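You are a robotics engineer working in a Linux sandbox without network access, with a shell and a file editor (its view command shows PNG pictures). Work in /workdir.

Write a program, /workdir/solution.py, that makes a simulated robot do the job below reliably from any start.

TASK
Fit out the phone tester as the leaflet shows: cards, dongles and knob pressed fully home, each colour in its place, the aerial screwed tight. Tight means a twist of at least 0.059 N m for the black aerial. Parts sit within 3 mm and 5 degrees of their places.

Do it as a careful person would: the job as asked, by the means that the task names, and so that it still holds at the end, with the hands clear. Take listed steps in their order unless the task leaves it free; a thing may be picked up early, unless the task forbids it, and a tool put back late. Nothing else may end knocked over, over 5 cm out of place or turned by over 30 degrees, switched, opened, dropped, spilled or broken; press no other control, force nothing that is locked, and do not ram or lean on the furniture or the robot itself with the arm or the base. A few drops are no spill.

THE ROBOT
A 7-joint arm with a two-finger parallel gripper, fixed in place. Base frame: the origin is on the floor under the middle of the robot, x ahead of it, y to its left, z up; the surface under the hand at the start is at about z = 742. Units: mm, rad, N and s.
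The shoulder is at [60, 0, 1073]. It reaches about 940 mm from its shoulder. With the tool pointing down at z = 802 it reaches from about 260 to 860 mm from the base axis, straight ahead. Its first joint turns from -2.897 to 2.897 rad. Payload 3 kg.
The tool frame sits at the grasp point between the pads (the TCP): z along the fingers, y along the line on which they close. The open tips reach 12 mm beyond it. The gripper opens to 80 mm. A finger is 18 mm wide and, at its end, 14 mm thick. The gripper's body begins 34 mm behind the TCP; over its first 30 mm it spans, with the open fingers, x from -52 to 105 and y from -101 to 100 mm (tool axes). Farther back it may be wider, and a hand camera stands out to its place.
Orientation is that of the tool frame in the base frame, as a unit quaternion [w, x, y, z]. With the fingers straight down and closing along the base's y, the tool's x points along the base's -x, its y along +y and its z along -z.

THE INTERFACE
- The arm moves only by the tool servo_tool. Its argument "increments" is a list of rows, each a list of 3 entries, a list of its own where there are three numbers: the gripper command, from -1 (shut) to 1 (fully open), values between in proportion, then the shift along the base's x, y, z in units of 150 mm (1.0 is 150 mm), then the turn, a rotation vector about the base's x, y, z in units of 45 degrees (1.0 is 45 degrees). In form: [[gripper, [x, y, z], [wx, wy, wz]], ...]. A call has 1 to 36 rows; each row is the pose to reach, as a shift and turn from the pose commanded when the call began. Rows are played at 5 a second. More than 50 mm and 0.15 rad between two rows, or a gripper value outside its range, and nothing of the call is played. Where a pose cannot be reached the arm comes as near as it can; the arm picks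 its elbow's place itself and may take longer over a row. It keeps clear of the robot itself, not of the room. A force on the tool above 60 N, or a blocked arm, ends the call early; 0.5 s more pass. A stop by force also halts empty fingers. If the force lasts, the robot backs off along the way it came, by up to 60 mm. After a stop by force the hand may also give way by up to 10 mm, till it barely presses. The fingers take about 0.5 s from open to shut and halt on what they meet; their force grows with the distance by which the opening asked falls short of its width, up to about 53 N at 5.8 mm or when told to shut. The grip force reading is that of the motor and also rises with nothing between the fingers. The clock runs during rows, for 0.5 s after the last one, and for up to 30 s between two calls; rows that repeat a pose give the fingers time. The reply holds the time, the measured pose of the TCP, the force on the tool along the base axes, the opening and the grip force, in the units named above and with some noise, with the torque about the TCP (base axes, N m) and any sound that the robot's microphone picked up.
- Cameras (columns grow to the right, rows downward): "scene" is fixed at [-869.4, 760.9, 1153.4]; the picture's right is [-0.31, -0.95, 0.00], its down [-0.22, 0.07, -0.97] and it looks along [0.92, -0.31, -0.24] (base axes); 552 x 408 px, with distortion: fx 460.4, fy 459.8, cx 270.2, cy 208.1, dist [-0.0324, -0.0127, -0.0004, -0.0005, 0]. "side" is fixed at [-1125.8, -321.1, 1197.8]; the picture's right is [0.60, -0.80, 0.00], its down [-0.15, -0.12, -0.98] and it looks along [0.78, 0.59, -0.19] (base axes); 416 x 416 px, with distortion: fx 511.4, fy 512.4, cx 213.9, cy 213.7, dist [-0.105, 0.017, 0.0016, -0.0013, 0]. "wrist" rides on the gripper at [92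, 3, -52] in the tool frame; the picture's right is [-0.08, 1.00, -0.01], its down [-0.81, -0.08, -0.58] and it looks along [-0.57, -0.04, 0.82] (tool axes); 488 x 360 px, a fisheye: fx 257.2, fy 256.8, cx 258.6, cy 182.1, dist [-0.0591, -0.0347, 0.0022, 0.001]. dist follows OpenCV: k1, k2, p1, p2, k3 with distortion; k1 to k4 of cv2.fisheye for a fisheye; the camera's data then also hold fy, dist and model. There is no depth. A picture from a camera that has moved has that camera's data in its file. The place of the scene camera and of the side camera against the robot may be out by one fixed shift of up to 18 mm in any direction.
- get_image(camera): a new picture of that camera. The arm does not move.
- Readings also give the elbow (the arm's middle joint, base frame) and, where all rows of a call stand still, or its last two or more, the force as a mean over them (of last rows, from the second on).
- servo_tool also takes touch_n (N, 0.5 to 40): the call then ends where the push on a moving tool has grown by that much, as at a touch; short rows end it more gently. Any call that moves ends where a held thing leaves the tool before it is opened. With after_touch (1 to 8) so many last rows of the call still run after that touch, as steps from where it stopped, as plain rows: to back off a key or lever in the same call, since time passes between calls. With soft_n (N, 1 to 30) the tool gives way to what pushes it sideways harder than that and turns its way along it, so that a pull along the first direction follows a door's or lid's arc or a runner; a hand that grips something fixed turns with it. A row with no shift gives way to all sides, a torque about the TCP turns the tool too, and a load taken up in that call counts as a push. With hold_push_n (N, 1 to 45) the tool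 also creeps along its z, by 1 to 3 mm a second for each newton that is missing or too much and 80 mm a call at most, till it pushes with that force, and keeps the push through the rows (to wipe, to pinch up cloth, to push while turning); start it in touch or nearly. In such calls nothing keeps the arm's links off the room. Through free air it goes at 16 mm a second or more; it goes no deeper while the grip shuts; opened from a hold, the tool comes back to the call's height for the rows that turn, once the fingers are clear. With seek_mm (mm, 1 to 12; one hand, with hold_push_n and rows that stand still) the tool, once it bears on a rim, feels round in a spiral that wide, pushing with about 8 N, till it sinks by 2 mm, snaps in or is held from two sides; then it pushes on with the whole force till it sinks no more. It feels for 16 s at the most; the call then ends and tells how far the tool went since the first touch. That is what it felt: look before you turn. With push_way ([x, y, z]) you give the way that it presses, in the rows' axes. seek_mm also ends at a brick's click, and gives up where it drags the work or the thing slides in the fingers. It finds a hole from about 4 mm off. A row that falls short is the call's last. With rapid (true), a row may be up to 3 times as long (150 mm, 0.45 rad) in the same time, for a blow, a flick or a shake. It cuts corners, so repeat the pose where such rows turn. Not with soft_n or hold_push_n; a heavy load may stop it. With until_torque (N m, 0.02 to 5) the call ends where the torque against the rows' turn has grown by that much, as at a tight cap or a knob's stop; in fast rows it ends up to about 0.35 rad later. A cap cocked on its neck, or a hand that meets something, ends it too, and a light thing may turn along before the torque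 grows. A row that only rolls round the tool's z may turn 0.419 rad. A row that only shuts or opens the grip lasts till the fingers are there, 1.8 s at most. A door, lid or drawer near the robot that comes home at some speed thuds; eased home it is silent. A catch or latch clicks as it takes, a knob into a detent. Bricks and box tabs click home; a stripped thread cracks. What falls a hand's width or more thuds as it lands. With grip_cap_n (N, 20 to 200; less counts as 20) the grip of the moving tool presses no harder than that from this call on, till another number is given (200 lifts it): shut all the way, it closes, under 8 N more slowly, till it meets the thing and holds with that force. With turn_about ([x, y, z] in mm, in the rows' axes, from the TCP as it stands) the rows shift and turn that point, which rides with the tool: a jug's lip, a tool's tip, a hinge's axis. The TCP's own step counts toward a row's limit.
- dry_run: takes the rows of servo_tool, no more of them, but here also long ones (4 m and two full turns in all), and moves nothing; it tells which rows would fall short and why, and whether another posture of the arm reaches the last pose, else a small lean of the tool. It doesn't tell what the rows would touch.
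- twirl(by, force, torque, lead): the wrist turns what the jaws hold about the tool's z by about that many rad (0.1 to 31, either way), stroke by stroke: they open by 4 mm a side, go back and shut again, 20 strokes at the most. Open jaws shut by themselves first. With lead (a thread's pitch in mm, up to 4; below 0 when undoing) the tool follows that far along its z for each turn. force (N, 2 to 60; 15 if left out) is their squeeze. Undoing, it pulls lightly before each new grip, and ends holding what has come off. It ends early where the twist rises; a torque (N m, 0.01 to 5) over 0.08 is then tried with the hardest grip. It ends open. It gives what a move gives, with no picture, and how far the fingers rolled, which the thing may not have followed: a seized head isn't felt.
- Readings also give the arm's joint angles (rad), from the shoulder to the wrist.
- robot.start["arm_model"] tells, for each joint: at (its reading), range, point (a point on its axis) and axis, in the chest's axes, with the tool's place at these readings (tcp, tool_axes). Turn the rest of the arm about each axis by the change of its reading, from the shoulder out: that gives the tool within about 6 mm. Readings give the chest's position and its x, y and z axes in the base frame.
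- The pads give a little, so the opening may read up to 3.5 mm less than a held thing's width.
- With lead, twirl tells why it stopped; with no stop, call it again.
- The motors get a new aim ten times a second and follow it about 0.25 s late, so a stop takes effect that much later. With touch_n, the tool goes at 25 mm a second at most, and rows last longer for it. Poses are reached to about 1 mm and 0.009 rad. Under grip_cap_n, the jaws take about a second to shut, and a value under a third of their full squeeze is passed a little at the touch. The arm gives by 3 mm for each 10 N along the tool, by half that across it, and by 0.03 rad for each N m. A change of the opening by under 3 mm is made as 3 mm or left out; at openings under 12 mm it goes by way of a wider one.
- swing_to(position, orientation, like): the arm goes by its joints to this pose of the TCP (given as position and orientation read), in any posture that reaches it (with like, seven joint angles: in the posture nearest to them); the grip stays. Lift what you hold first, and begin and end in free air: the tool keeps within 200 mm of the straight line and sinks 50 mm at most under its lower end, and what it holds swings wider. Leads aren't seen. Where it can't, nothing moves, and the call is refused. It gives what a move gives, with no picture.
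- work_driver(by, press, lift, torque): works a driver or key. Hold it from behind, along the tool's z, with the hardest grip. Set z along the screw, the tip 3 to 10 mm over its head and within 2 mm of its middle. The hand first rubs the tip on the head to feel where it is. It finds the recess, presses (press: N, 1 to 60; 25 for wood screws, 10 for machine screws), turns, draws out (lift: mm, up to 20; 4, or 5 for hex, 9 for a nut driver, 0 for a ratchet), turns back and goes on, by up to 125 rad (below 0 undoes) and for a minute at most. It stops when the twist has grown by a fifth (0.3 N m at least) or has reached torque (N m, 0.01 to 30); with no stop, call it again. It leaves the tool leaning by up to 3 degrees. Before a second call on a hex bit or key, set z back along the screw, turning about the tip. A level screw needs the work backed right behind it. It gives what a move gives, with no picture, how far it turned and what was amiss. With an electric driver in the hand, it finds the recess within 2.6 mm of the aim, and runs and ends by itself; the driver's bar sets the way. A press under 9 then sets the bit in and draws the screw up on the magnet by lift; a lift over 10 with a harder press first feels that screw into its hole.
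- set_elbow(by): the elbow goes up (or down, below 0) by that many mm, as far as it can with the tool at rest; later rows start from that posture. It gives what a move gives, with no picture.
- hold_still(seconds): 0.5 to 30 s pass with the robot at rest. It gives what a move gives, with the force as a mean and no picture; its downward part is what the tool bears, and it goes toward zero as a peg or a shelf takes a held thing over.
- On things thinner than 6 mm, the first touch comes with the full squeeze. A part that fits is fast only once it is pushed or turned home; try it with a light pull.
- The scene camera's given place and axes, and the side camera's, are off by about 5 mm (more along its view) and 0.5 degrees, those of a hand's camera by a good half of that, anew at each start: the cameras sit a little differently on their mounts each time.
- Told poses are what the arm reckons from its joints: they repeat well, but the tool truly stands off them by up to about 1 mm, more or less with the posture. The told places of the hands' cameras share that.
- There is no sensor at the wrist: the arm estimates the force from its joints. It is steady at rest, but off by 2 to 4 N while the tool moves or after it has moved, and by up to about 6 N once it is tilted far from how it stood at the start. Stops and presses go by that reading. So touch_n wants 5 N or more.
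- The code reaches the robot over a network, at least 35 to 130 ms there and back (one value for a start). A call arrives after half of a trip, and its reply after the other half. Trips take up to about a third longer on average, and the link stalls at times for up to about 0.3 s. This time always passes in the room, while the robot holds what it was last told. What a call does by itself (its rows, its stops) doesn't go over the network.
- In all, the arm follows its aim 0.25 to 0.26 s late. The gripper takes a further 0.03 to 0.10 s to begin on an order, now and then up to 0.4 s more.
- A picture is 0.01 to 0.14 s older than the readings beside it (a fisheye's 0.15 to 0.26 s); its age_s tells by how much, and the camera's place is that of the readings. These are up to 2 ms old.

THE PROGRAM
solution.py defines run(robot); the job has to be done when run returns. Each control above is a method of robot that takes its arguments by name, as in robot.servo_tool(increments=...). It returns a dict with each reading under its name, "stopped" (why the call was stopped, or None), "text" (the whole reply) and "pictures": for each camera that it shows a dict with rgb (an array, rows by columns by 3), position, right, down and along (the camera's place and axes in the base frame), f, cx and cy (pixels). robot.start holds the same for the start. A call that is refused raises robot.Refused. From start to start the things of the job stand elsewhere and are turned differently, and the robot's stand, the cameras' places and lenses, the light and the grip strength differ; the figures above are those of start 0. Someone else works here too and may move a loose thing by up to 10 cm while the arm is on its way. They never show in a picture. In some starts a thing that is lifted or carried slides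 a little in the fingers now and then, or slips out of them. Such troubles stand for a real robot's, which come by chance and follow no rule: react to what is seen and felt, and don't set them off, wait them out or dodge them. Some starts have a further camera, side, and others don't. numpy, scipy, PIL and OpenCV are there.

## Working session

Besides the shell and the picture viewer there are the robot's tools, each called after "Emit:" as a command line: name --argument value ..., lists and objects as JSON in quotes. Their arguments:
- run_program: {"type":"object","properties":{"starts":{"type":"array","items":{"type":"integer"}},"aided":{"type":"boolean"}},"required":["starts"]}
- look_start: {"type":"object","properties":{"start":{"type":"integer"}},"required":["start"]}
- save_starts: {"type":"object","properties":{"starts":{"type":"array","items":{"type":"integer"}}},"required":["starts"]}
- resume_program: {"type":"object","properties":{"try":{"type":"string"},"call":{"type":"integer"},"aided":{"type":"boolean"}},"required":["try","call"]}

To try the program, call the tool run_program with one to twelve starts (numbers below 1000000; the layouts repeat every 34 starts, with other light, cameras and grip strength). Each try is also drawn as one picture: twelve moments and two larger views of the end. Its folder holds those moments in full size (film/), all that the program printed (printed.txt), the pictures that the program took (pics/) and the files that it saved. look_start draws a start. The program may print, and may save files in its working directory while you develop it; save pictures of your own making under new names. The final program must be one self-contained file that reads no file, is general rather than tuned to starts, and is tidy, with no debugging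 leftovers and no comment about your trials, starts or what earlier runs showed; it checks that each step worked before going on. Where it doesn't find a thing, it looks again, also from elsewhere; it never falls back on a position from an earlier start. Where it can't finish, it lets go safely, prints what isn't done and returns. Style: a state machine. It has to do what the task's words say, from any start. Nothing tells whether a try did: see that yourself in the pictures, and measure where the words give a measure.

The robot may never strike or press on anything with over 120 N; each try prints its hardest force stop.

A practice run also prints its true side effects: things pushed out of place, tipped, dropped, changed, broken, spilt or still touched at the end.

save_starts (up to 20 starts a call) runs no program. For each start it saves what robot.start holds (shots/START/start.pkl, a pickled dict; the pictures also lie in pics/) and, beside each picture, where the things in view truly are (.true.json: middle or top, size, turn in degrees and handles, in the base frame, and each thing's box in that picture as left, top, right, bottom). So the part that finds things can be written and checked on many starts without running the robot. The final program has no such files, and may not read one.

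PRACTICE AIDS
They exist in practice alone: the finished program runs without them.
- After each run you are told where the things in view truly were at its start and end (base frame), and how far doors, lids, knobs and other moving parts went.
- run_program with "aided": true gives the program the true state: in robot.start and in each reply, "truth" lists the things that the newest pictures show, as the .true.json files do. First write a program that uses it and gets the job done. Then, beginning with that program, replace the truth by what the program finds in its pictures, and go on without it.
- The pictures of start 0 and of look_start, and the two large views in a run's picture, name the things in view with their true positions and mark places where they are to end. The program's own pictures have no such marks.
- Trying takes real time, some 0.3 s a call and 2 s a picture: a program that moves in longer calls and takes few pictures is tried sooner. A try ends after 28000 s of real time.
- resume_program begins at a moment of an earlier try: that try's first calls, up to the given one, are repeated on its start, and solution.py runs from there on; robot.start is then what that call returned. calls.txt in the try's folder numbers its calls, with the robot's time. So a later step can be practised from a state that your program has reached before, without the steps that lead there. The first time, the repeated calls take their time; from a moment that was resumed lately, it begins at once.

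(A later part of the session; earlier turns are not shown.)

```bash
cd /workdir; grep -v "get_i" runs/015_start8/log.txt | grep -E "SURVEY|green|orange|knob|aerial|cpu" | cut -c1-230
```

```text
3 SURVEY  servo  t 8.3 [ 14.5 -89.  272.2]  F [-0.6 -0.3  1.5] w 80.0 q7 -0.56/-0.56  
6 SURVEY  servo  t 13.5 [-97.  -44.5 242.2]  F [-0.2  1.3  0.6] w 80.0 q7 -1.06/-1.08  
9 SURVEY  servo  t 16.2 [ 64.3  -4.  149.1]  F [-1.4  1.5  0.9] w 80.0 q7 -2.06/-2.12  
12 SURVEY  servo  t 19.6 [ -5.5  35.  133. ]  F [-1.3 -0.4  0.8] w 80.0 q7 -0.70/-0.71  
15 SURVEY  servo  t 23.5 [-10.9 -11.8 145.8]  F [-0.7  0.5 -0.6] w 80.0 q7 0.60/0.74  
18 SURVEY  servo  t 26.0 [112.5 -63.2 241.7]  F [ 0.1 -1.3  0.8] w 80.0 q7 0.10/0.18  
21 SURVEY  servo  t 32.4 [141.8  64.9 195. ]  F [-0.1  1.7 -0.1] w 80.0 q7 -0.79/-0.76  
23 PICK green card servo  t 48.2 [141.8  64.9 194.9]  F [-0.3  1.6 -0.1] w 37.1 q7 -0.79/-0.76  
25 PICK green card servo  t 52.1 [-190.7  -43.2   83.4]  F [-1.  -0.1  0.8] w 37.1 q7 -1.71/-1.81  
27 PICK green card servo  t 53.4 [-190.6  -43.2   83.4]  F [-0.9 -0.1  0.8] w 20.9 q7 -1.71/-1.81  
28 PICK green card servo {'touch_n': 10} t 55.9 [-190.7  -42.2   48.1]  F [-1.5  0.4  0.6] w 20.9 q7 -1.68/-1.80  
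29 PICK green card servo  t 57.1 [-190.5  -43.2   48.3]  F [-1.5 -0.1  0.4] w 20.9 q7 -1.68/-1.80  
30 PICK green card servo  t 58.2 [-190.5  -43.2   48.2]  F [-1.7  0.1 -0. ] w 20.9 q7 -1.69/-1.81  
31 PICK green card servo  t 59.4 [-190.5  -43.3   48.2]  F [-2.3  0.4 -0.3] w 7.2 q7 -1.69/-1.81  
32 PICK green card servo  t 61.1 [-190.4  -42.4   83.9] foot[-112.6  -73.4   12.2] F [-1.2  0.6  0.8] w 7.2 q7 -1.70/-1.81  
34 INSERT green card servo  t 65.0 [-78.2  30.7  93.5] foot[-0.  -0.3 21.8] F [-0.5  0.5  0.2] w 7.2 q7 -0.44/-0.37  
36 INSERT green card servo  t 66.4 [-78.2  31.3  83.8] foot[-0.2  0.4 12.1] F [-0.   0.1  1.4] w 7.2 q7 -0.44/-0.37  
37 INSERT green card servo  t 67.6 [-77.5  30.7  83.1] foot[ 0.5 -0.1 11.4] F [0.7 0.2 1.2] w 7.2 q7 -0.44/-0.37  
39 INSERT green card servo {'touch_n': 6} t 70.2 [-77.8  31.5  74.5] foot[0.4 0.9 2.8] F [0.6 2.4 4.4] w 7.2 q7 -0.44/-0.37  
40 INSERT green card servo  t 71.3 [-77.7  31.5  73.9] foot[0.5 0.9 2.2] F [0.9 3.6 2.4] w 7.2 q7 -0.44/-0.37  
41 INSERT green card servo  t 72.5 [-78.1  31.5  71.7] foot[0.2 0.7 0. ] F [1.2 1.8 3.4] w 7.2 q7 -0.44/-0.37  {'heard': 'snap'}
42 INSERT green card servo  t 73.6 [-78.1  31.5  71.7] foot[0.2 0.7 0. ] F [1.  1.6 3.3] w 7.2 q7 -0.44/-0.37  
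43 INSERT green card servo  t 75.3 [-78.1  31.5  71.7]  F [ 0.   1.5 -0.6] w 17.1 q7 -0.44/-0.37  
44 INSERT green card servo  t 76.9 [-79.   29.7 104.7]  F [-0.2 -0.9  0.2] w 17.1 q7 -0.43/-0.37  
151 PICK orange dongle servo  t 211.0 [-79.1 -34.5 107. ]  F [ 0.9 -0.   0.8] w 48.1 q7 -0.44/-0.41  
153 PICK orange dongle servo  t 214.1 [180.4   3.4  85.6]  F [0.4 0.1 0.4] w 48.1 q7 -0.77/-0.73  
155 PICK orange dongle servo  t 215.5 [180.4   3.3  85.4]  F [0.4 0.3 0.6] w 32.2 q7 -0.77/-0.73  
156 PICK orange dongle servo {'touch_n': 10} t 218.1 [180.3   4.   49.9]  F [0.3 1.7 2. ] w 32.2 q7 -0.76/-0.73  
157 PICK orange dongle servo  t 219.2 [180.3   4.2  50.1]  F [0.8 1.1 2.2] w 32.2 q7 -0.77/-0.73  
158 PICK orange dongle servo  t 220.4 [180.1   4.4  50.5]  F [0.4 0.7 2.7] w 32.2 q7 -0.76/-0.72  
159 PICK orange dongle servo  t 221.5 [179.8   4.7  50.3]  F [0.  0.7 2.1] w 18.6 q7 -0.76/-0.73  
160 PICK orange dongle servo  t 223.2 [179.9   3.4  85.6] foot[221.1  38.4  13.6] F [1.1 1.1 0.3] w 18.6 q7 -0.76/-0.73  
162 INSERT orange dongle servo  t 227.2 [-40.8 -34.4  95. ] foot[ 0.3  0.4 23. ] F [0.5 1.8 0.3] w 18.6 q7 -1.98/-2.11  
164 INSERT orange dongle servo  t 228.6 [-41.1 -35.3  85.2] foot[-0.1 -0.1 13.2] F [-0.1  0.6  0.3] w 18.6 q7 -1.98/-2.12  
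165 INSERT orange dongle servo  t 229.8 [-41.2 -35.6  84.3] foot[ 0.3 -0.6 12.3] F [-0.2  0.9  0.7] w 18.6 q7 -1.98/-2.11  
167 INSERT orange dongle servo {'touch_n': 6} t 231.9 [-41.9 -34.   78.6] foot[-0.8  0.8  6.6] F [-0.6 -0.1  1.3] w 18.6 q7 -1.99/-2.11 stopped in row 7: the force on the tool changed by as much as was asked; the commanded pose no
168 INSERT orange dongle servo  t 233.2 [-41.7 -34.2  78.7] foot[-0.7  0.6  6.7] F [-2.1  1.3  0.7] w 18.6 q7 -1.99/-2.11  
169 INSERT orange dongle servo  t 234.3 [-41.8 -34.1  78.5] foot[-0.7  0.6  6.5] F [-1.9 -0.7  4.4] w 18.6 q7 -1.99/-2.11  
170 INSERT orange dongle servo  t 235.5 [-41.7 -34.3  78.3] foot[-0.6  0.5  6.3] F [-2.4 -0.2  8. ] w 18.6 q7 -1.99/-2.11  
171 INSERT orange dongle servo  t 236.6 [-41.8 -34.3  76.7] foot[-0.7  0.5  4.7] F [-2.7 -0.9  9.8] w 18.6 q7 -1.99/-2.11  
172 INSERT orange dongle servo  t 237.8 [-41.9 -34.4  76.6] foot[-0.6  0.5  4.6] F [-1.6 -0.7 12.5] w 18.6 q7 -1.98/-2.10  
173 INSERT orange dongle servo  t 238.9 [-41.7 -34.3  74.2] foot[-0.4  0.6  2.2] F [-1.2 -0.9 12.7] w 18.6 q7 -1.98/-2.10  
174 INSERT orange dongle servo  t 240.1 [-41.8 -34.4  71.3] foot[-0.5  0.5 -0.7] F [-1.  -0.2 11.1] w 18.6 q7 -1.98/-2.10  {'heard': 'snap'}
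175 INSERT orange dongle servo  t 241.2 [-41.6 -34.3  71.2] foot[-0.5  0.4 -0.8] F [-0.5  1.1  1.3] w 18.6 q7 -1.98/-2.11  
176 INSERT orange dongle servo  t 242.2 [-41.4 -34.7  71. ]  F [0.6 0.4 0.9] w 28.4 q7 -1.98/-2.11  
177 INSERT orange dongle servo  t 243.7 [-41.2 -34.7 106.3]  F [-0.4  1.2 -0.4] w 28.4 q7 -1.99/-2.11  
235 PICK knob servo  t 315.7 [ 33.6 -35.4 106.9]  F [-0.4  0.4  1.6] w 52.5 q7 -2.18/-2.28  
237 PICK knob servo  t 318.7 [ 149.  -177.9   53. ]  F [ 0.2 -0.6  1.2] w 52.5 q7 -1.36/-1.36  
239 PICK knob servo  t 320.0 [ 149.  -177.9   53. ]  F [ 0.2 -0.6  1.3] w 36.5 q7 -1.36/-1.36  
240 PICK knob servo {'touch_n': 10} t 322.5 [ 149.  -178.3   18.1]  F [-1.2  0.4  1.1] w 36.5 q7 -1.35/-1.35  
241 PICK knob servo  t 323.7 [ 149.1 -178.3   18.1]  F [-0.7 -0.4  1.2] w 36.5 q7 -1.36/-1.36  
242 PICK knob servo  t 324.8 [ 149.  -178.3   18.3]  F [-0.7 -0.3  0.6] w 36.5 q7 -1.35/-1.36  
243 PICK knob servo  t 326.1 [ 149.  -178.6   18.1]  F [-0.9 -0.2  0.7] w 20.6 q7 -1.36/-1.36  
244 PICK knob servo  t 327.9 [ 149.3 -178.6   52.6] foot[  73.2 -147.8    3. ] F [0.2 2.3 0.7] w 20.6 q7 -1.35/-1.35  
246 INSERT knob servo  t 330.6 [ 76.3 -31.   75.9] foot[ 0.2 -0.2 26.3] F [-0.4  1.   0.3] w 20.6 q7 -1.75/-1.83  
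248 INSERT knob servo  t 332.0 [ 75.8 -31.1  64.7] foot[-0.3 -0.3 15.1] F [0.5 0.5 2.4] w 20.6 q7 -1.75/-1.83  
249 INSERT knob servo  t 333.2 [ 75.8 -31.   64.9] foot[-0.3 -0.2 15.3] F [0.4 0.5 2.4] w 20.6 q7 -1.75/-1.83  
251 INSERT knob servo {'touch_n': 6} t 336.4 [ 76.8 -30.1  50.5] foot[0.7 0.8 0.9] F [-0.7 -0.4  2.8] w 20.6 q7 -1.74/-1.83  
252 INSERT knob servo  t 337.6 [ 76.8 -30.1  50.5] foot[0.7 0.8 0.9] F [-0.6 -0.1  3. ] w 20.6 q7 -1.74/-1.83  
253 INSERT knob servo  t 338.7 [ 76.8 -30.1  50.4] foot[0.7 0.8 0.8] F [-1.4 -1.4  6. ] w 20.6 q7 -1.74/-1.83  
254 INSERT knob servo  t 339.8 [ 76.7 -30.1  50.3] foot[0.6 0.8 0.7] F [-0.5 -1.7  9. ] w 20.6 q7 -1.74/-1.83  
255 INSERT knob servo  t 341.0 [ 76.6 -30.7  49.1] foot[ 0.5  0.2 -0.5] F [-1.4 -3.5 11.4] w 20.6 q7 -1.74/-1.83  {'heard': 'snap'}
256 INSERT knob servo  t 342.1 [ 76.4 -30.9  49.1] foot[ 0.4  0.  -0.5] F [1.8 1.3 3.7] w 20.6 q7 -1.74/-1.83  
257 INSERT knob servo  t 343.3 [ 75.9 -30.9  48.2]  F [-0.7 -0.7  1.9] w 32.5 q7 -1.74/-1.83  
258 INSERT knob servo  t 344.8 [ 76.  -30.9  85. ]  F [-1.1  0.7  0.8] w 32.5 q7 -1.74/-1.83  
260 PICK aerial servo  t 346.5 [ 76.  -30.8  84.9]  F [-0.6  0.9  0.5] w 38.6 q7 -1.74/-1.82  
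262 PICK aerial servo  t 349.6 [  43.6 -144.7  110.4]  F [-0.4 -0.5  0.8] w 38.6 q7 -0.87/-0.85  
264 PICK aerial servo  t 350.9 [  43.6 -144.7  110.4]  F [ 0.  -0.8  0.9] w 22.6 q7 -0.86/-0.85  
265 PICK aerial servo {'touch_n': 10} t 353.4 [  43.8 -143.6   75. ]  F [-0.6 -0.5  0.7] w 22.6 q7 -0.86/-0.85  
266 PICK aerial servo  t 354.6 [  42.9 -144.3   74.9]  F [-0.3 -0.5  1.2] w 22.6 q7 -0.86/-0.85  
267 PICK aerial servo  t 355.7 [  42.9 -144.2   74.9]  F [-0.6 -1.   1.4] w 22.6 q7 -0.86/-0.85  
268 PICK aerial servo  t 356.8 [  42.9 -144.2   74.9]  F [-0.5 -1.   1.4] w 8.4 q7 -0.86/-0.85  
269 PICK aerial servo  t 358.6 [  43.6 -144.6  110.6] foot[ -32.6 -181.5    7.6] F [-0.1  0.3  1.9] w 8.4 q7 -0.86/-0.85  
271 INSERT aerial servo  t 362.0 [ 76.8  37.5 126.4] foot[ 0.9  0.5 23.4] F [-0.1  0.3  0.6] w 8.4 q7 -1.71/-1.77  
273 INSERT aerial servo  t 363.4 [ 75.9  36.6 115.2] foot[-0.4 -0.5 12.2] F [-0.3 -0.6  0.9] w 8.4 q7 -1.71/-1.78  
274 INSERT aerial servo  t 364.6 [ 76.   36.7 115.3] foot[-0.3 -0.4 12.3] F [ 0.  -0.7  1.1] w 8.4 q7 -1.71/-1.78  
276 INSERT aerial servo {'touch_n': 6} t 366.9 [ 76.2  37.6 106.1] foot[0.5 0.6 3.1] F [ 0.5 -0.8  1.5] w 8.4 q7 -1.71/-1.78 stopped in row 8: the force on the tool changed by as much as was asked; the commanded pose now lies on t
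277 INSERT aerial servo  t 368.1 [ 76.2  37.6 106.1] foot[0.5 0.6 3.1] F [ 0.5 -0.8  1.2] w 8.4 q7 -1.71/-1.78  
278 INSERT aerial servo  t 369.2 [ 76.2  37.6 106.1] foot[0.3 0.7 3.1] F [-0.1 -1.8  4.5] w 8.4 q7 -1.71/-1.78  
279 INSERT aerial servo  t 370.4 [ 76.3  37.5 106.1] foot[0.4 0.6 3.1] F [-0.9 -3.2  7.7] w 8.4 q7 -1.71/-1.78  
280 INSERT aerial servo  t 371.5 [ 76.3  37.5 106.1] foot[0.4 0.6 3.1] F [ 0.5 -0.9  1.5] w 8.4 q7 -1.71/-1.78  
281 INSERT aerial servo  t 372.5 [ 76.3  37.5 106.1]  F [ 0.7 -0.5  1. ] w 18.3 q7 -1.70/-1.77  
283 SCREW aerial servo  t 374.6 [ 76.1  36.9 102.8]  F [-1.   0.4  0.1] w 18.3 q7 -2.35/-2.47  
284 SCREW aerial servo  t 375.7 [ 76.1  37.  102.9]  F [-0.9  0.3  0.2] w 18.3 q7 -2.34/-2.47  
285 SCREW aerial twirl {'by': 10.471975511965978, 'force': 30, 'torque': 0.09, 'lead': 0.7} t 405.5 [ 76.1  37.5 102.1]  F [-1.1  0.3  0.7] w 15.4 q7 1.68/1.74  {'fingers rolled': 10.472, 'strokes': 4}
286 SCREW aerial servo  t 412.6 [ 76.2  37.  103. ]  F [-0.8  0.1  1.4] w 18.3 q7 -2.24/-2.46  
287 SCREW aerial twirl {'by': 10.471975511965978, 'force': 30, 'torque': 0.09, 'lead': 0.7} t 442.4 [ 76.4  37.1 102.3]  F [-0.3  0.9  1. ] w 15.4 q7 1.69/1.72  {'fingers rolled': 10.472, 'strokes': 4}
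288 SCREW aerial servo  t 449.3 [ 76.3  37.1 103.3]  F [-1.3  0.8  1.5] w 18.3 q7 -2.22/-2.46  
289 SCREW aerial servo  t 450.6 [ 75.5  37.1 102.9]  F [-1.3  0.1  1.2] w 18.3 q7 -2.22/-2.46  
290 SCREW aerial twirl {'by': 10.471975511965978, 'force': 30, 'torque': 0.09, 'lead': 0.7} t 487.3 [ 76.3  36.9 102.9]  F [-1.2 -0.1  0.5] w 15.4 q7 -0.85/-1.01 the twist at the wrist rose to the torque asked for {'fingers rolled
291 SCREW aerial servo  t 488.4 [ 76.3  36.9 102.9]  F [-1.2 -0.1  0.5] w 30.2 q7 -0.85/-1.01  
292 SCREW aerial servo  t 490.0 [ 75.8  37.  138.2]  F [-1.1  0.3  0.2] w 30.2 q7 -0.85/-1.01  
cpu 31.857626614
```

```bash
cd /workdir && grep twirl runs/015_start8/log.txt | cut -c150-; grep -h -i "strokes" runs/0{09,10,11,12,13}_start20/printed.txt | cut -c1-260 | head -8
```

```text
 1.68/1.74  {'fingers rolled': 10.472, 'strokes': 4}
 1.69/1.72  {'fingers rolled': 10.472, 'strokes': 4}
 -0.85/-1.01 the twist at the wrist rose to the torque asked for {'fingers rolled': 8.604, 'strokes': 5}
tw t 115.5 [74.6 33.5 74.9] tilt [ 0.2 -0.4] F [1.1 0.4 0.5] M [ 0.09 -0.    0.14] w 0.0 15.9 the grip shut on nothing {'fingers rolled': 2.618, 'strokes': 2}
tw t 117.6 [74.6 33.4 74.9] tilt [ 0.2 -0.4] F [1.1 0.4 0.4] M [ 0.06 -0.    0.14] w 0.0 16.6 the jaws are shut, and hold nothing {'fingers rolled': 0.0, 'strokes': 0}
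tw t 119.9 [74.6 33.5 74.9] tilt [ 0.2 -0.4] F [1.1 0.5 0.5] M [ 0.06 -0.01  0.13] w 0.0 16.4 the jaws are shut, and hold nothing {'fingers rolled': 0.0, 'strokes': 0}
tw t 180.1 [74.2 36.7 72.1] tilt [ 0.4 -0.5] F [ 0.6 -0.  -0.7] M [-0.05  0.11  0.19] w 15.2 0.1  {'fingers rolled': 15.882, 'strokes': 6}
tw t 212.1 [74.3 36.2 71.4] tilt [ 0.4 -1.1] F [ 0.1 -0.5 -0.6] M [-0.01 -0.07  0.07] w 15.2 0.1 the twist at the wrist rose to the torque asked for {'fingers rolled': 3.648, 'strokes': 4}
strokes: 4
tw t 222.9 [74.5 35.8 71.5] tilt [ 0.5 -1.1] F [ 0.5  0.8 -2.3] M [-0.01  0.02  0.06] w 15.2 0.2 the twist at the wrist rose to the torque asked for {'fingers rolled': 0.052, 'strokes': 2}
tw t 233.6 [74.5 34.7 71.5] tilt [ 0.2 -1.2] F [ 0.4  0.4 -0.5] M [-0.07 -0.12  0.14] w 15.2 0.2 the twist at the wrist rose to the torque asked for {'fingers rolled': 0.035, 'strokes': 2}
```

Emit:
run_program --starts '[0,1,2,3,4,5,7,9,13,20,22,23]' --aided true

```text
start 0: the program ran to its end; ended at 43 s after 25 calls; force stops 0; side effects: none; picture: runs/016_start0/film.png
truly, at the start (base frame, mm): green test card middle [-6.0, 685.0, 771.0], turned 102.0 degrees; red test card middle [13.0, 593.0, 771.0], turned 102.0 degrees; black test card middle [-16.0, 731.0, 771.0], turned -78.0 degrees; blue test card middle [3.0, 640.0, 771.0], turned 102.0 degrees; yellow dongle middle [356.0, 762.0, 774.0], turned 102.0 degrees; orange dongle middle [346.0, 808.0, 774.0], turned -78.0 degrees; white dongle middle [366.0, 716.0, 774.0], turned 102.0 degrees; purple dongle middle [375.0, 670.0, 774.0], turned -78.0 degrees; black aerial middle [234.0, 593.0, 787.0], turned 3.0 degrees; silver knob middle [25.0, 498.0, 750.0], turned -90.0 degrees
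truly, at the end (base frame, mm): green test card middle [-6.0, 685.0, 771.0], turned 102.0 degrees; red test card middle [13.0, 593.0, 771.0], turned 102.0 degrees; black test card middle [-16.0, 731.0, 771.0], turned -78.0 degrees; blue test card middle [3.0, 640.0, 771.0], turned 102.0 degrees; yellow dongle middle [356.0, 762.0, 774.0], turned 102.0 degrees; orange dongle middle [346.0, 808.0, 774.0], turned -78.0 degrees; white dongle middle [366.0, 716.0, 774.0], turned 102.0 degrees; purple dongle middle [375.0, 670.0, 774.0], turned -78.0 degrees; black aerial middle [234.0, 593.0, 787.0], turned 3.0 degrees; silver knob middle [25.0, 498.0, 750.0], turned -90.0 degrees; tester leaflet middle [202.0, 1008.0, 885.0], turned 9.0 degrees; duster middle [527.0, 775.0, 763.0], its own corners [[557.0, 792.0, 742.0], [483.0, 850.0, 743.0], [537.0, 849.0, 763.0], [575.0, 681.0, 742.0]], 19% lying open
State.SURVEY None on.py", line 761, in read_plan
    raise Setback("the leaflet's view from above was not found")
<run_path>.Setback: the leaflet's view from above was not found

start 1: the program ran to its end; ended at 33 s after 22 calls; force stops 0; side effects: none; picture: runs/016_start1/film.png
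truly, at the start (base frame, mm): green test card middle [296.0, 708.0, 763.0], turned -104.0 degrees; red test card middle [262.0, 568.0, 763.0], turned 76.0 degrees; black test card middle [284.0, 661.0, 763.0], turned 76.0 degrees; blue test card middle [273.0, 615.0, 763.0], turned 76.0 degrees; yellow dongle middle [655.0, 621.0, 766.0], turned -104.0 degrees; orange dongle middle [644.0, 575.0, 766.0], turned 76.0 degrees; white dongle middle [622.0, 481.0, 766.0], turned 76.0 degrees; purple dongle middle [633.0, 528.0, 766.0], turned -104.0 degrees; black aerial middle [463.0, 476.0, 779.0], turned 2.0 degrees; silver knob middle [594.0, 396.0, 742.0], turned -43.0 degrees
truly, at the end (base frame, mm): green test card middle [296.0, 708.0, 763.0], turned -104.0 degrees; red test card middle [262.0, 568.0, 763.0], turned 76.0 degrees; black test card middle [284.0, 661.0, 763.0], turned 76.0 degrees; blue test card middle [273.0, 615.0, 763.0], turned 76.0 degrees; yellow dongle middle [655.0, 621.0, 766.0], turned -104.0 degrees; orange dongle middle [644.0, 575.0, 766.0], turned 76.0 degrees; purple dongle middle [633.0, 528.0, 766.0], turned -104.0 degrees; tester leaflet middle [648.0, 812.0, 867.0], turned -18.0 degrees; duster middle [804.0, 512.0, 754.0], its own corners [[839.0, 515.0, 734.0], [797.0, 600.0, 735.0], [845.0, 575.0, 754.0], [807.0, 407.0, 734.0]], 19% lying open
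State.SURVEY None on.py", line 761, in read_plan
    raise Setback("the leaflet's view from above was not found")
<run_path>.Setback: the leaflet's view from above was not found

start 2: the program ran to its end; ended at 495 s after 300 calls; force stops 0; side effects: none; picture: runs/016_start2/film.png
truly, at the start (base frame, mm): green test card middle [469.0, 408.0, 765.0], turned 52.0 degrees; red test card middle [524.0, 477.0, 765.0], turned 52.0 degrees; black test card middle [551.0, 512.0, 765.0], turned -128.0 degrees; blue test card middle [497.0, 443.0, 765.0], turned 52.0 degrees; yellow dongle middle [842.0, 282.0, 768.0], turned -128.0 degrees; orange dongle middle [814.0, 248.0, 768.0], turned 52.0 degrees; white dongle middle [760.0, 179.0, 768.0], turned 52.0 degrees; purple dongle middle [787.0, 213.0, 768.0], turned -128.0 degrees; black aerial middle [613.0, 236.0, 780.0], turned -35.0 degrees; silver knob middle [644.0, 480.0, 745.0], turned -33.0 degrees; press base middle [103.0, 863.0, 766.0], turned -25.0 degrees
truly, at the end (base frame, mm): green test card middle [633.0, 426.0, 787.0], turned -38.0 degrees; red test card middle [660.0, 404.0, 787.0], turned -38.0 degrees; black test card middle [687.0, 383.0, 787.0], turned -38.0 degrees; blue test card middle [714.0, 361.0, 787.0], turned -38.0 degrees; yellow dongle middle [595.0, 378.0, 788.0], turned 142.0 degrees; orange dongle middle [622.0, 356.0, 787.0], turned 142.0 degrees; white dongle middle [649.0, 335.0, 787.0], turned 142.0 degrees; purple dongle middle [676.0, 314.0, 788.0], turned -38.0 degrees; black aerial middle [749.0, 341.0, 806.0], turned 67.0 degrees; silver knob middle [702.0, 279.0, 773.0], turned 174.0 degrees; tester leaflet middle [908.0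, 504.0, 865.0], turned -55.0 degrees; duster middle [935.0, 126.0, 759.0], its own corners [[967.0, 114.0, 739.0], [964.0, 208.0, 739.0], [998.0, 165.0, 759.0], [893.0, 29.0, 739.0]], 19% lying open

start 3: the program ran to its end; ended at 33 s after 22 calls; force stops 0; side effects: none; picture: runs/016_start3/film.png
truly, at the start (base frame, mm): green test card middle [109.0, 578.0, 764.0], turned 92.0 degrees; red test card middle [110.0, 535.0, 764.0], turned -88.0 degrees; black test card middle [108.0, 621.0, 764.0], turned -88.0 degrees; blue test card middle [112.0, 491.0, 764.0], turned -88.0 degrees; yellow dongle middle [477.0, 632.0, 766.0], turned 92.0 degrees; purple dongle middle [480.0, 546.0, 766.0], turned 92.0 degrees; white dongle middle [481.0, 503.0, 766.0], turned 92.0 degrees; orange dongle middle [479.0, 589.0, 766.0], turned 92.0 degrees; black aerial middle [338.0, 443.0, 778.0], turned 2.0 degrees; silver knob middle [543.0, 479.0, 745.0], turned 60.0 degrees
truly, at the end (base frame, mm): green test card middle [109.0, 578.0, 764.0], turned 92.0 degrees; red test card middle [110.0, 535.0, 764.0], turned -88.0 degrees; black test card middle [108.0, 621.0, 764.0], turned -88.0 degrees; blue test card middle [112.0, 491.0, 764.0], turned -88.0 degrees; yellow dongle middle [477.0, 632.0, 766.0], turned 92.0 degrees; purple dongle middle [480.0, 546.0, 766.0], turned 92.0 degrees; white dongle middle [481.0, 503.0, 766.0], turned 92.0 degrees; orange dongle middle [479.0, 589.0, 766.0], turned 92.0 degrees; black aerial middle [338.0, 443.0, 778.0], turned 2.0 degrees; silver knob middle [543.0, 479.0, 745.0], turned 60.0 degrees; tester leaflet middle [263.0, 839.0, 861.0], turned 6.0 degrees; duster middle [650.0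, 574.0, 758.0], its own corners [[682.0, 586.0, 738.0], [619.0, 656.0, 738.0], [673.0, 645.0, 758.0], [680.0, 473.0, 738.0]], 19% lying open
State.SURVEY None  File "solution.py", line 742, in name_colours
    raise Setback("the colours could not be told apart")
<run_path>.Setback: the colours could not be told apart

start 4: the program ran to its end; ended at 56 s after 26 calls; force stops 0; side effects: none; picture: runs/016_start4/film.png
truly, at the start (base frame, mm): green test card middle [428.0, 643.0, 766.0], turned -144.0 degrees; red test card middle [319.0, 562.0, 766.0], turned 36.0 degrees; black test card middle [355.0, 589.0, 766.0], turned -144.0 degrees; blue test card middle [391.0, 615.0, 766.0], turned -144.0 degrees; yellow dongle middle [611.0, 318.0, 768.0], turned 36.0 degrees; orange dongle middle [575.0, 291.0, 768.0], turned 36.0 degrees; white dongle middle [538.0, 264.0, 768.0], turned 36.0 degrees; purple dongle middle [647.0, 345.0, 768.0], turned 36.0 degrees; black aerial middle [410.0, 350.0, 781.0], turned -54.0 degrees; silver knob middle [523.0, 570.0, 746.0], turned 47.0 degrees
truly, at the end (base frame, mm): green test card middle [428.0, 643.0, 766.0], turned -144.0 degrees; red test card middle [319.0, 562.0, 766.0], turned 36.0 degrees; black test card middle [355.0, 589.0, 766.0], turned -144.0 degrees; blue test card middle [391.0, 615.0, 766.0], turned -144.0 degrees; yellow dongle middle [611.0, 318.0, 768.0], turned 36.0 degrees; orange dongle middle [575.0, 291.0, 768.0], turned 36.0 degrees; white dongle middle [538.0, 264.0, 768.0], turned 36.0 degrees; purple dongle middle [647.0, 345.0, 768.0], turned 36.0 degrees; black aerial middle [410.0, 350.0, 781.0], turned -54.0 degrees; silver knob middle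 [523.0, 570.0, 746.0], turned 47.0 degrees; tester leaflet middle [722.0, 645.0, 871.0], turned -40.0 degrees
State.PICK green card le "solution.py", line 1156, in pick
    raise Setback(f"it is not where it was {found.support}")
<run_path>.Setback: it is not where it was 0.3088235294117647

start 5: the program ran to its end; ended at 420 s after 301 calls; force stops 0; side effects: none; picture: runs/016_start5/film.png
truly, at the start (base frame, mm): green test card middle [239.0, 549.0, 760.0], turned 78.0 degrees; red test card middle [219.0, 458.0, 760.0], turned 78.0 degrees; black test card middle [248.0, 595.0, 760.0], turned -102.0 degrees; blue test card middle [229.0, 504.0, 760.0], turned 78.0 degrees; yellow dongle middle [591.0, 426.0, 762.0], turned 78.0 degrees; orange dongle middle [601.0, 472.0, 762.0], turned 78.0 degrees; white dongle middle [581.0, 381.0, 762.0], turned 78.0 degrees; purple dongle middle [610.0, 518.0, 762.0], turned 78.0 degrees; black aerial middle [429.0, 362.0, 775.0], turned -12.0 degrees; silver knob middle [362.0, 350.0, 739.0], turned 92.0 degrees
truly, at the end (base frame, mm): green test card middle [354.0, 553.0, 783.0], turned -12.0 degrees; red test card middle [390.0, 545.0, 783.0], turned -12.0 degrees; black test card middle [427.0, 537.0, 784.0], turned -12.0 degrees; blue test card middle [462.0, 530.0, 783.0], turned -12.0 degrees; yellow dongle middle [341.0, 489.0, 784.0], turned -12.0 degrees; orange dongle middle [377.0, 481.0, 783.0], turned 168.0 degrees; white dongle middle [412.0, 473.0, 784.0], turned 168.0 degrees; purple dongle middle [449.0, 466.0, 783.0], turned 168.0 degrees; black aerial middle [448.0, 402.0, 771.0], turned 6.0 degrees; silver knob middle [491.0, 461.0, 770.0], turned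 -128.0 degrees; duster middle [762.0, 415.0, 752.0], its own corners [[797.0, 418.0, 731.0], [752.0, 502.0, 732.0], [802.0, 478.0, 752.0], [768.0, 310.0, 731.0]], 19% lying open; tester leaflet middle [515.0, 781.0, 863.0], turned -5.0 degrees
State.INSERT aerial rm was stopped: {stopped}")
<run_path>.Setback: the arm was stopped: stopped in row 6: the held thing left the tool; the commanded pose is now the measured one

start 7: the program ran to its end; ended at 328 s after 240 calls; force stops 0; side effects: none; picture: runs/016_start7/film.png
truly, at the start (base frame, mm): green test card middle [183.0, 633.0, 773.0], turned 94.0 degrees; red test card middle [180.0, 677.0, 773.0], turned -86.0 degrees; black test card middle [190.0, 544.0, 773.0], turned 94.0 degrees; blue test card middle [187.0, 589.0, 773.0], turned 94.0 degrees; yellow dongle middle [559.0, 571.0, 776.0], turned -86.0 degrees; orange dongle middle [552.0, 660.0, 776.0], turned 94.0 degrees; white dongle middle [556.0, 615.0, 776.0], turned -86.0 degrees; purple dongle middle [549.0, 705.0, 776.0], turned 94.0 degrees; black aerial middle [418.0, 507.0, 788.0], turned 4.0 degrees; silver knob middle [615.0, 688.0, 753.0], turned -29.0 degrees
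truly, at the end (base frame, mm): green test card middle [297.0, 669.0, 796.0], turned 4.0 degrees; red test card middle [332.0, 671.0, 796.0], turned 4.0 degrees; black test card middle [367.0, 673.0, 796.0], turned 4.0 degrees; blue test card middle [402.0, 676.0, 796.0], turned 4.0 degrees; yellow dongle middle [302.0, 606.0, 796.0], turned 4.0 degrees; orange dongle middle [337.0, 609.0, 796.0], turned -176.0 degrees; white dongle middle [373.0, 612.0, 796.0], turned 4.0 degrees; purple dongle middle [394.0, 613.0, 800.0], turned -176.0 degrees; black aerial middle [418.0, 507.0, 788.0], turned 4.0 degrees; silver knob middle [615.0, 688.0, 753.0], turned -29.0 degrees; tester leaflet middle [356.0, 930.0, 888.0], turned -11.0 degrees; duster middle [724.0, 651.0, 767.0], its own corners [[756.0, 664.0, 746.0], [690.0, 732.0, 747.0], [744.0, 723.0, 767.0], [758.0, 552.0, 746.0]], 19% lying open
State.PICK knob ~~~~~~~~~~~~~~~~~^^
  File "solution.py", line 1151, in pick
    raise Setback("there is no room to grasp it")
<run_path>.Setback: there is no room to grasp it

start 9: the program ran to its end; ended at 363 s after 265 calls; force stops 0; side effects: the hand isn't clear of pt dongle orange; picture: runs/016_start9/film.png
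truly, at the start (base frame, mm): green test card middle [154.0, 642.0, 773.0], turned 92.0 degrees; red test card middle [158.0, 549.0, 773.0], turned 92.0 degrees; black test card middle [152.0, 688.0, 773.0], turned -88.0 degrees; blue test card middle [156.0, 596.0, 773.0], turned 92.0 degrees; yellow dongle middle [526.0, 611.0, 776.0], turned 92.0 degrees; purple dongle middle [522.0, 703.0, 776.0], turned 92.0 degrees; white dongle middle [524.0, 657.0, 776.0], turned 92.0 degrees; orange dongle middle [527.0, 564.0, 776.0], turned 92.0 degrees; black aerial middle [385.0, 508.0, 789.0], turned 2.0 degrees; silver knob middle [393.0, 761.0, 752.0], turned -153.0 degrees
truly, at the end (base frame, mm): green test card middle [267.0, 674.0, 796.0], turned 2.0 degrees; red test card middle [303.0, 675.0, 796.0], turned 2.0 degrees; black test card middle [339.0, 677.0, 796.0], turned 2.0 degrees; blue test card middle [376.0, 678.0, 796.0], turned 2.0 degrees; yellow dongle middle [269.0, 610.0, 797.0], turned 2.0 degrees; purple dongle middle [305.0, 611.0, 797.0], turned -177.0 degrees; white dongle middle [342.0, 612.0, 796.0], turned -178.0 degrees; orange dongle middle [378.0, 614.0, 796.0], turned -178.0 degrees; black aerial middle [385.0, 508.0, 789.0], turned 2.0 degrees; silver knob middle [393.0, 761.0, 752.0], turned -153.0 degrees; tester leaflet middle [381.0, 938.0, 869.0], turned -3.0 degrees; duster middle [695.0, 641.0, 765.0], its own corners [[727.0, 653.0, 745.0], [664.0, 723.0, 746.0], [717.0, 713.0, 765.0], [726.0, 541.0, 745.0]], 19% lying open
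State.PICK knob ~~~~~~~~~~~~~~~~~^^
  File "solution.py", line 1151, in pick
    raise Setback("there is no room to grasp it")
<run_path>.Setback: there is no room to grasp it

start 13: the program ran to its end; ended at 53 s after 26 calls; force stops 0; side effects: none; picture: runs/016_start13/film.png
truly, at the start (base frame, mm): green test card middle [103.0, 721.0, 769.0], turned 36.0 degrees; red test card middle [67.0, 694.0, 769.0], turned 36.0 degrees; black test card middle [141.0, 748.0, 769.0], turned -144.0 degrees; blue test card middle [30.0, 666.0, 769.0], turned 36.0 degrees; yellow dongle middle [323.0, 423.0, 772.0], turned -144.0 degrees; orange dongle middle [286.0, 396.0, 772.0], turned -144.0 degrees; white dongle middle [360.0, 450.0, 772.0], turned 36.0 degrees; purple dongle middle [249.0, 368.0, 772.0], turned 36.0 degrees; black aerial middle [122.0, 455.0, 785.0], turned -54.0 degrees; silver knob middle [-21.0, 565.0, 749.0], turned 15.0 degrees
truly, at the end (base frame, mm): green test card middle [103.0, 721.0, 769.0], turned 36.0 degrees; red test card middle [67.0, 694.0, 769.0], turned 36.0 degrees; black test card middle [141.0, 748.0, 769.0], turned -144.0 degrees; blue test card middle [30.0, 666.0, 769.0], turned 36.0 degrees; white dongle middle [360.0, 450.0, 772.0], turned 36.0 degrees; silver knob middle [-21.0, 565.0, 749.0], turned 15.0 degrees; tester leaflet middle [469.0, 702.0, 883.0], turned -42.0 degrees
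State.PICK green card le "solution.py", line 1156, in pick
    raise Setback(f"it is not where it was {found.support}")
<run_path>.Setback: it is not where it was 0.2033898305084746

start 20: the program ran to its end; ended at 33 s after 22 calls; force stops 0; side effects: none; picture: runs/016_start20/film.png
truly, at the start (base frame, mm): green test card middle [83.0, 593.0, 767.0], turned 91.0 degrees; red test card middle [84.0, 548.0, 767.0], turned -89.0 degrees; black test card middle [84.0, 501.0, 767.0], turned -89.0 degrees; blue test card middle [82.0, 640.0, 767.0], turned -89.0 degrees; yellow dongle middle [453.0, 601.0, 770.0], turned 91.0 degrees; orange dongle middle [452.0, 647.0, 770.0], turned 91.0 degrees; white dongle middle [454.0, 508.0, 770.0], turned 91.0 degrees; purple dongle middle [453.0, 554.0, 770.0], turned 91.0 degrees; black aerial middle [310.0, 455.0, 782.0], turned 1.0 degrees; silver knob middle [338.0, 400.0, 746.0], turned -155.0 degrees
truly, at the end (base frame, mm): green test card middle [83.0, 593.0, 767.0], turned 91.0 degrees; red test card middle [84.0, 548.0, 767.0], turned -89.0 degrees; black test card middle [84.0, 501.0, 767.0], turned -89.0 degrees; blue test card middle [82.0, 640.0, 767.0], turned -89.0 degrees; yellow dongle middle [453.0, 601.0, 770.0], turned 91.0 degrees; orange dongle middle [452.0, 647.0, 770.0], turned 91.0 degrees; white dongle middle [454.0, 508.0, 770.0], turned 91.0 degrees; purple dongle middle [453.0, 554.0, 770.0], turned 91.0 degrees; black aerial middle [310.0, 455.0, 782.0], turned 1.0 degrees; silver knob middle [338.0, 400.0, 746.0], turned -155.0 degrees; tester leaflet middle [316.0, 803.0, 879.0], turned -8.0 degrees; duster middle [623.0, 581.0, 759.0], its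 own corners [[656.0, 593.0, 739.0], [594.0, 664.0, 740.0], [647.0, 652.0, 759.0], [652.0, 480.0, 739.0]], 19% lying open
State.SURVEY None  File "solution.py", line 742, in name_colours
    raise Setback("the colours could not be told apart")
<run_path>.Setback: the colours could not be told apart

start 22: the program ran to its end; ended at 214 s after 154 calls; force stops 0; side effects: none; picture: runs/016_start22/film.png
truly, at the start (base frame, mm): green test card middle [288.0, 627.0, 765.0], turned 77.0 degrees; red test card middle [265.0, 530.0, 765.0], turned 77.0 degrees; black test card middle [299.0, 676.0, 765.0], turned -103.0 degrees; blue test card middle [276.0, 579.0, 765.0], turned 77.0 degrees; yellow dongle middle [659.0, 591.0, 768.0], turned 77.0 degrees; purple dongle middle [637.0, 494.0, 768.0], turned 77.0 degrees; white dongle middle [625.0, 446.0, 768.0], turned 77.0 degrees; orange dongle middle [648.0, 543.0, 768.0], turned 77.0 degrees; black aerial middle [474.0, 435.0, 782.0], turned -13.0 degrees; silver knob middle [418.0, 445.0, 743.0], turned -175.0 degrees
truly, at the end (base frame, mm): green test card middle [399.0, 629.0, 790.0], turned -13.0 degrees; red test card middle [437.0, 621.0, 790.0], turned -13.0 degrees; black test card middle [475.0, 612.0, 790.0], turned -13.0 degrees; blue test card middle [513.0, 602.0, 790.0], turned -13.0 degrees; yellow dongle middle [659.0, 592.0, 768.0], turned 77.0 degrees; purple dongle middle [637.0, 494.0, 768.0], turned 77.0 degrees; white dongle middle [625.0, 446.0, 768.0], turned 77.0 degrees; orange dongle middle [648.0, 543.0, 768.0], turned 77.0 degrees; black aerial middle [474.0, 435.0, 782.0], turned -13.0 degrees; silver knob middle [418.0, 445.0, 743.0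], turned -175.0 degrees; duster middle [808.0, 481.0, 755.0], its own corners [[843.0, 484.0, 735.0], [800.0, 568.0, 736.0], [849.0, 544.0, 755.0], [812.0, 376.0, 735.0]], 19% lying open; tester leaflet middle [491.0, 837.0, 859.0], turned -13.0 degrees
State.INSERT yellow dongle rm was stopped: {stopped}")
<run_path>.Setback: the arm was stopped: stopped in row 4: the held thing left the tool; the commanded pose is now the measured one

start 23: the program ran to its end; ended at 269 s after 193 calls; force stops 0; side effects: the hand isn't clear of pt dongle orange; picture: runs/016_start23/film.png
truly, at the start (base frame, mm): green test card middle [497.0, 554.0, 763.0], turned 59.0 degrees; red test card middle [450.0, 474.0, 763.0], turned 59.0 degrees; black test card middle [521.0, 594.0, 763.0], turned -121.0 degrees; blue test card middle [474.0, 515.0, 763.0], turned 59.0 degrees; yellow dongle middle [792.0, 326.0, 766.0], turned 59.0 degrees; orange dongle middle [816.0, 366.0, 766.0], turned 59.0 degrees; white dongle middle [839.0, 406.0, 766.0], turned -121.0 degrees; purple dongle middle [768.0, 286.0, 766.0], turned -121.0 degrees; black aerial middle [618.0, 317.0, 779.0], turned -31.0 degrees; silver knob middle [686.0, 346.0, 742.0], turned -81.0 degrees
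truly, at the end (base frame, mm): green test card middle [608.0, 520.0, 786.0], turned -31.0 degrees; red test card middle [640.0, 502.0, 787.0], turned -31.0 degrees; black test card middle [671.0, 483.0, 788.0], turned -31.0 degrees; blue test card middle [703.0, 465.0, 786.0], turned -31.0 degrees; yellow dongle middle [576.0, 465.0, 786.0], turned -30.0 degrees; orange dongle middle [607.0, 446.0, 786.0], turned 149.0 degrees; white dongle middle [839.0, 406.0, 766.0], turned -121.0 degrees; purple dongle middle [768.0, 286.0, 766.0], turned -121.0 degrees; black aerial middle [618.0, 317.0, 779.0], turned -31.0 degrees; silver knob middle [686.0, 346.0, 742.0], turned -81.0 degrees; tester leaflet middle [861.0, 640.0, 864.0], turned -11.0 degrees; duster middle [951.0, 260.0, 755.0], its own corners [[985.0, 253.0, 735.0], [969.0, 346.0, 736.0], [1009.0, 308.0, 755.0], [923.0, 159.0, 735.0]], 19% lying open
State.PICK white dongle ~~~~~~~~~~~~~~~~~^^
  File "solution.py", line 1151, in pick
    raise Setback("there is no room to grasp it")
<run_path>.Setback: there is no room to grasp it
```

```bash
cd /workdir
grep "aerial" runs/016_start5/log.txt | cut -c1-260; echo; grep "yellow" runs/016_start22/log.txt | cut -c1-260; echo; grep "purple" runs/016_start7/log.txt | cut -c1-170
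```

```text
290 PICK aerial servo  t 405.5 [ 75.3 -31.   84.7]  F [-1.4 -0.5 -0.4] w 39.1 q7 -1.51/-1.76  
292 PICK aerial servo  t 408.7 [  35.4 -139.3  109.7]  F [-0.6  0.1 -1.5] w 39.1 q7 -0.63/-0.76  
293 PICK aerial get_i
294 PICK aerial servo  t 410.0 [  35.  -140.   109.4]  F [-0.9  0.4 -1.1] w 23.1 q7 -0.63/-0.76  
295 PICK aerial servo {'touch_n': 10} t 412.4 [  35.1 -139.3   74.9]  F [-0.8 -0.5  2. ] w 23.1 q7 -0.60/-0.76  
296 PICK aerial servo  t 413.6 [  35.1 -139.3   75. ]  F [-0.8 -0.5  1.9] w 23.1 q7 -0.60/-0.76  
297 PICK aerial servo  t 414.9 [  34.5 -140.2   74. ]  F [-1.3  0.2  1.4] w 23.1 q7 -0.60/-0.76  
298 PICK aerial servo  t 416.1 [  34.8 -140.4   73.9]  F [-0.5 -0.5  0.9] w 8.2 q7 -0.59/-0.75  
299 PICK aerial servo  t 417.8 [  35.3 -139.4  109.9] foot[ -40.3 -176.5    7.3] F [ 0.1 -0.2 -3.2] w 8.2 q7 -0.62/-0.75  
301 INSERT aerial servo  t 419.9 [ 54.2 -54.5 144.9] foot[-21.6 -91.5  42.3] F [-0.5 -2.3 -0.5] w 0.0 q7 -1.05/-1.21 stopped in row 6: the held thing left the tool; the commanded pose is now the measured one {'stopped in row 6': 'the held thing left the tool; 

143 PICK yellow dongle servo  t 200.9 [ 34.5  32.6 111. ]  F [ 2.   0.9 -0.2] w 49.6 q7 -0.43/-0.41  
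145 PICK yellow dongle servo  t 203.3 [180.9  55.1  87.7]  F [-0.5  1.6 -0.3] w 49.6 q7 -0.69/-0.68  
146 PICK yellow dongle get_i
147 PICK yellow dongle servo  t 204.6 [180.8  55.2  87.7]  F [-1.   1.7  0.6] w 33.5 q7 -0.69/-0.68  
148 PICK yellow dongle servo {'touch_n': 10} t 207.2 [179.7  54.6  52.4]  F [-0.3  1.2  0.7] w 33.5 q7 -0.70/-0.67  
149 PICK yellow dongle servo  t 208.3 [179.5  55.7  52.6]  F [-0.3  1.4  0.1] w 33.5 q7 -0.70/-0.67  
150 PICK yellow dongle servo  t 209.5 [179.5  55.7  52.6]  F [-0.3  1.4  0.1] w 33.5 q7 -0.70/-0.67  
151 PICK yellow dongle servo  t 210.6 [179.4  55.7  52.6]  F [-0.2  1.4  0.2] w 19.5 q7 -0.69/-0.66  
152 PICK yellow dongle servo  t 212.4 [179.9  56.7  87.4] foot[262.4  93.3  11.5] F [0.1 2.2 0.2] w 19.5 q7 -0.69/-0.67  
154 INSERT yellow dongle servo  t 213.9 [150.6  45.2 146.6] foot[234.   80.5  70.7] F [-2.4  2.4  1. ] w 0.0 q7 -0.83/-0.85 stopped in row 4: the held thing left the tool; the commanded pose is now the measured one {'stopped in row 4': 'the held thing left the

206 PICK purple dongle servo  t 285.0 [ -3.9 -32.7 103.2]  F [2.3 1.1 2. ] w 47.5 q7 -1.84/-2.11  
208 PICK purple dongle servo  t 288.9 [180.7  47.4  82.9]  F [0.5 0.4 0.3] w 47.5 q7 -0.87/-0.93  
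209 PICK purple dongle get_i
210 PICK purple dongle servo  t 290.1 [180.9  47.6  82.1]  F [-0.5  0.9  1.1] w 31.4 q7 -0.87/-0.93  
211 PICK purple dongle servo {'touch_n': 10} t 292.7 [179.8  48.6  47.4]  F [1.3 1.8 3.4] w 31.4 q7 -0.88/-0.91  
212 PICK purple dongle servo  t 293.9 [180.6  49.2  47.3]  F [1.4 0.8 1.9] w 31.4 q7 -0.88/-0.91  
213 PICK purple dongle servo  t 295.0 [180.   50.1  47.3]  F [1.7 0.4 2.1] w 31.4 q7 -0.88/-0.91  
214 PICK purple dongle servo  t 296.2 [179.5  49.7  46.9]  F [1.6 0.8 2.8] w 17.5 q7 -0.89/-0.92  
215 PICK purple dongle servo  t 298.0 [180.3  48.5  82. ] foot[149.3  82.   13.7] F [ 0.9 -0.1  2.5] w 17.5 q7 -0.87/-0.93  
217 INSERT purple dongle servo  t 301.9 [ 31.3 -32.8  91.3] foot[ 0.4  0.3 23. ] F [ 0.  -1.   2.7] w 17.5 q7 -2.13/-2.31  
218 INSERT purple dongle get_i
219 INSERT purple dongle servo  t 303.4 [ 31.1 -32.9  80. ] foot[-0.1  0.5 11.7] F [ 0.8 -0.1  2.1] w 17.5 q7 -2.15/-2.32  
220 INSERT purple dongle servo  t 304.6 [ 31.6 -33.7  80.8] foot[ 0.1 -0.5 12.5] F [ 2.  -0.5  1.9] w 17.5 q7 -2.14/-2.31  
221 INSERT purple dongle get_i
222 INSERT purple dongle servo {'touch_n': 6} t 306.5 [ 31.8 -32.9  75.5] foot[0.5 0.2 7.2] F [ 2.  -0.4  2.4] w 17.5 q7 -2.14/-2.31 stopped in row 7: the force on the to
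223 INSERT purple dongle servo  t 307.7 [ 31.1 -33.2  75.5] foot[ 0.  -0.1  7.2] F [1.5 0.2 2.4] w 17.5 q7 -2.14/-2.31  
224 INSERT purple dongle servo  t 308.9 [ 31.5 -32.9  75.5] foot[0.3 0.2 7.2] F [1.1 0.2 5.8] w 17.5 q7 -2.14/-2.31  
225 INSERT purple dongle servo  t 310.0 [ 31.5 -32.9  75.5] foot[0.4 0.2 7.2] F [ 1.2 -0.1  9.4] w 17.5 q7 -2.14/-2.31  
226 INSERT purple dongle servo  t 311.2 [ 31.5 -32.7  75.5] foot[0.4 0.4 7.2] F [ 0.4 -1.1 13.3] w 17.5 q7 -2.14/-2.31  
227 INSERT purple dongle servo  t 312.4 [ 31.5 -32.6  75.5] foot[0.4 0.5 7.2] F [-0.5 -2.4 17.1] w 17.5 q7 -2.14/-2.31  
228 INSERT purple dongle servo  t 313.5 [ 31.5 -32.4  75.5] foot[0.5 0.8 7.2] F [ 0.8 -2.  20.1] w 17.5 q7 -2.14/-2.31  
229 INSERT purple dongle servo  t 314.7 [ 31.6 -32.2  75.5] foot[0.6 1.  7.2] F [-0.4 -3.7 24.1] w 17.5 q7 -2.14/-2.31  
230 INSERT purple dongle servo  t 315.9 [ 31.7 -32.1  75.5] foot[0.7 1.1 7.2] F [-1.7 -2.7 27.6] w 17.5 q7 -2.14/-2.31  
231 INSERT purple dongle servo  t 317.1 [ 31.6 -32.1  75.4] foot[0.7 1.2 7.1] F [-1.1 -2.3 31.2] w 17.5 q7 -2.14/-2.31  
232 INSERT purple dongle servo  t 318.2 [ 31.6 -32.2  75.4] foot[0.8 1.1 7.1] F [-0.5 -1.9 34.4] w 17.5 q7 -2.14/-2.31  
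233 INSERT purple dongle servo  t 319.4 [ 31.6 -32.1  75.4] foot[0.8 1.2 7.1] F [-1.4 -3.1 38.3] w 17.5 q7 -2.14/-2.31  
234 INSERT purple dongle servo  t 320.6 [ 31.7 -32.1  75.4] foot[0.8 1.2 7.1] F [-2.6 -4.6 42.3] w 17.5 q7 -2.14/-2.31  
235 INSERT purple dongle servo  t 321.8 [ 31.8 -32.2  75.3] foot[1.  1.2 7. ] F [-1.9 -3.9 45.4] w 17.5 q7 -2.14/-2.31  
236 INSERT purple dongle servo  t 322.9 [ 31.7 -32.2  75.2] foot[1.  1.2 6.9] F [-1.1 -3.2 48.7] w 17.5 q7 -2.14/-2.31  
237 INSERT purple dongle servo  t 325.1 [ 31.  -32.3  75.1] foot[-0.1  0.9  6.8] F [2.  1.6 1. ] w 17.5 q7 -2.14/-2.31  
238 INSERT purple dongle servo  t 326.2 [ 32.1 -31.8  75.2]  F [0.9 1.6 0.7] w 27.4 q7 -2.14/-2.31  
239 INSERT purple dongle servo  t 327.6 [ 30.5 -33.3 103.6]  F [1.8 0.1 1.1] w 27.4 q7 -2.13/-2.31  
240 INSERT purple dongle get_i
```

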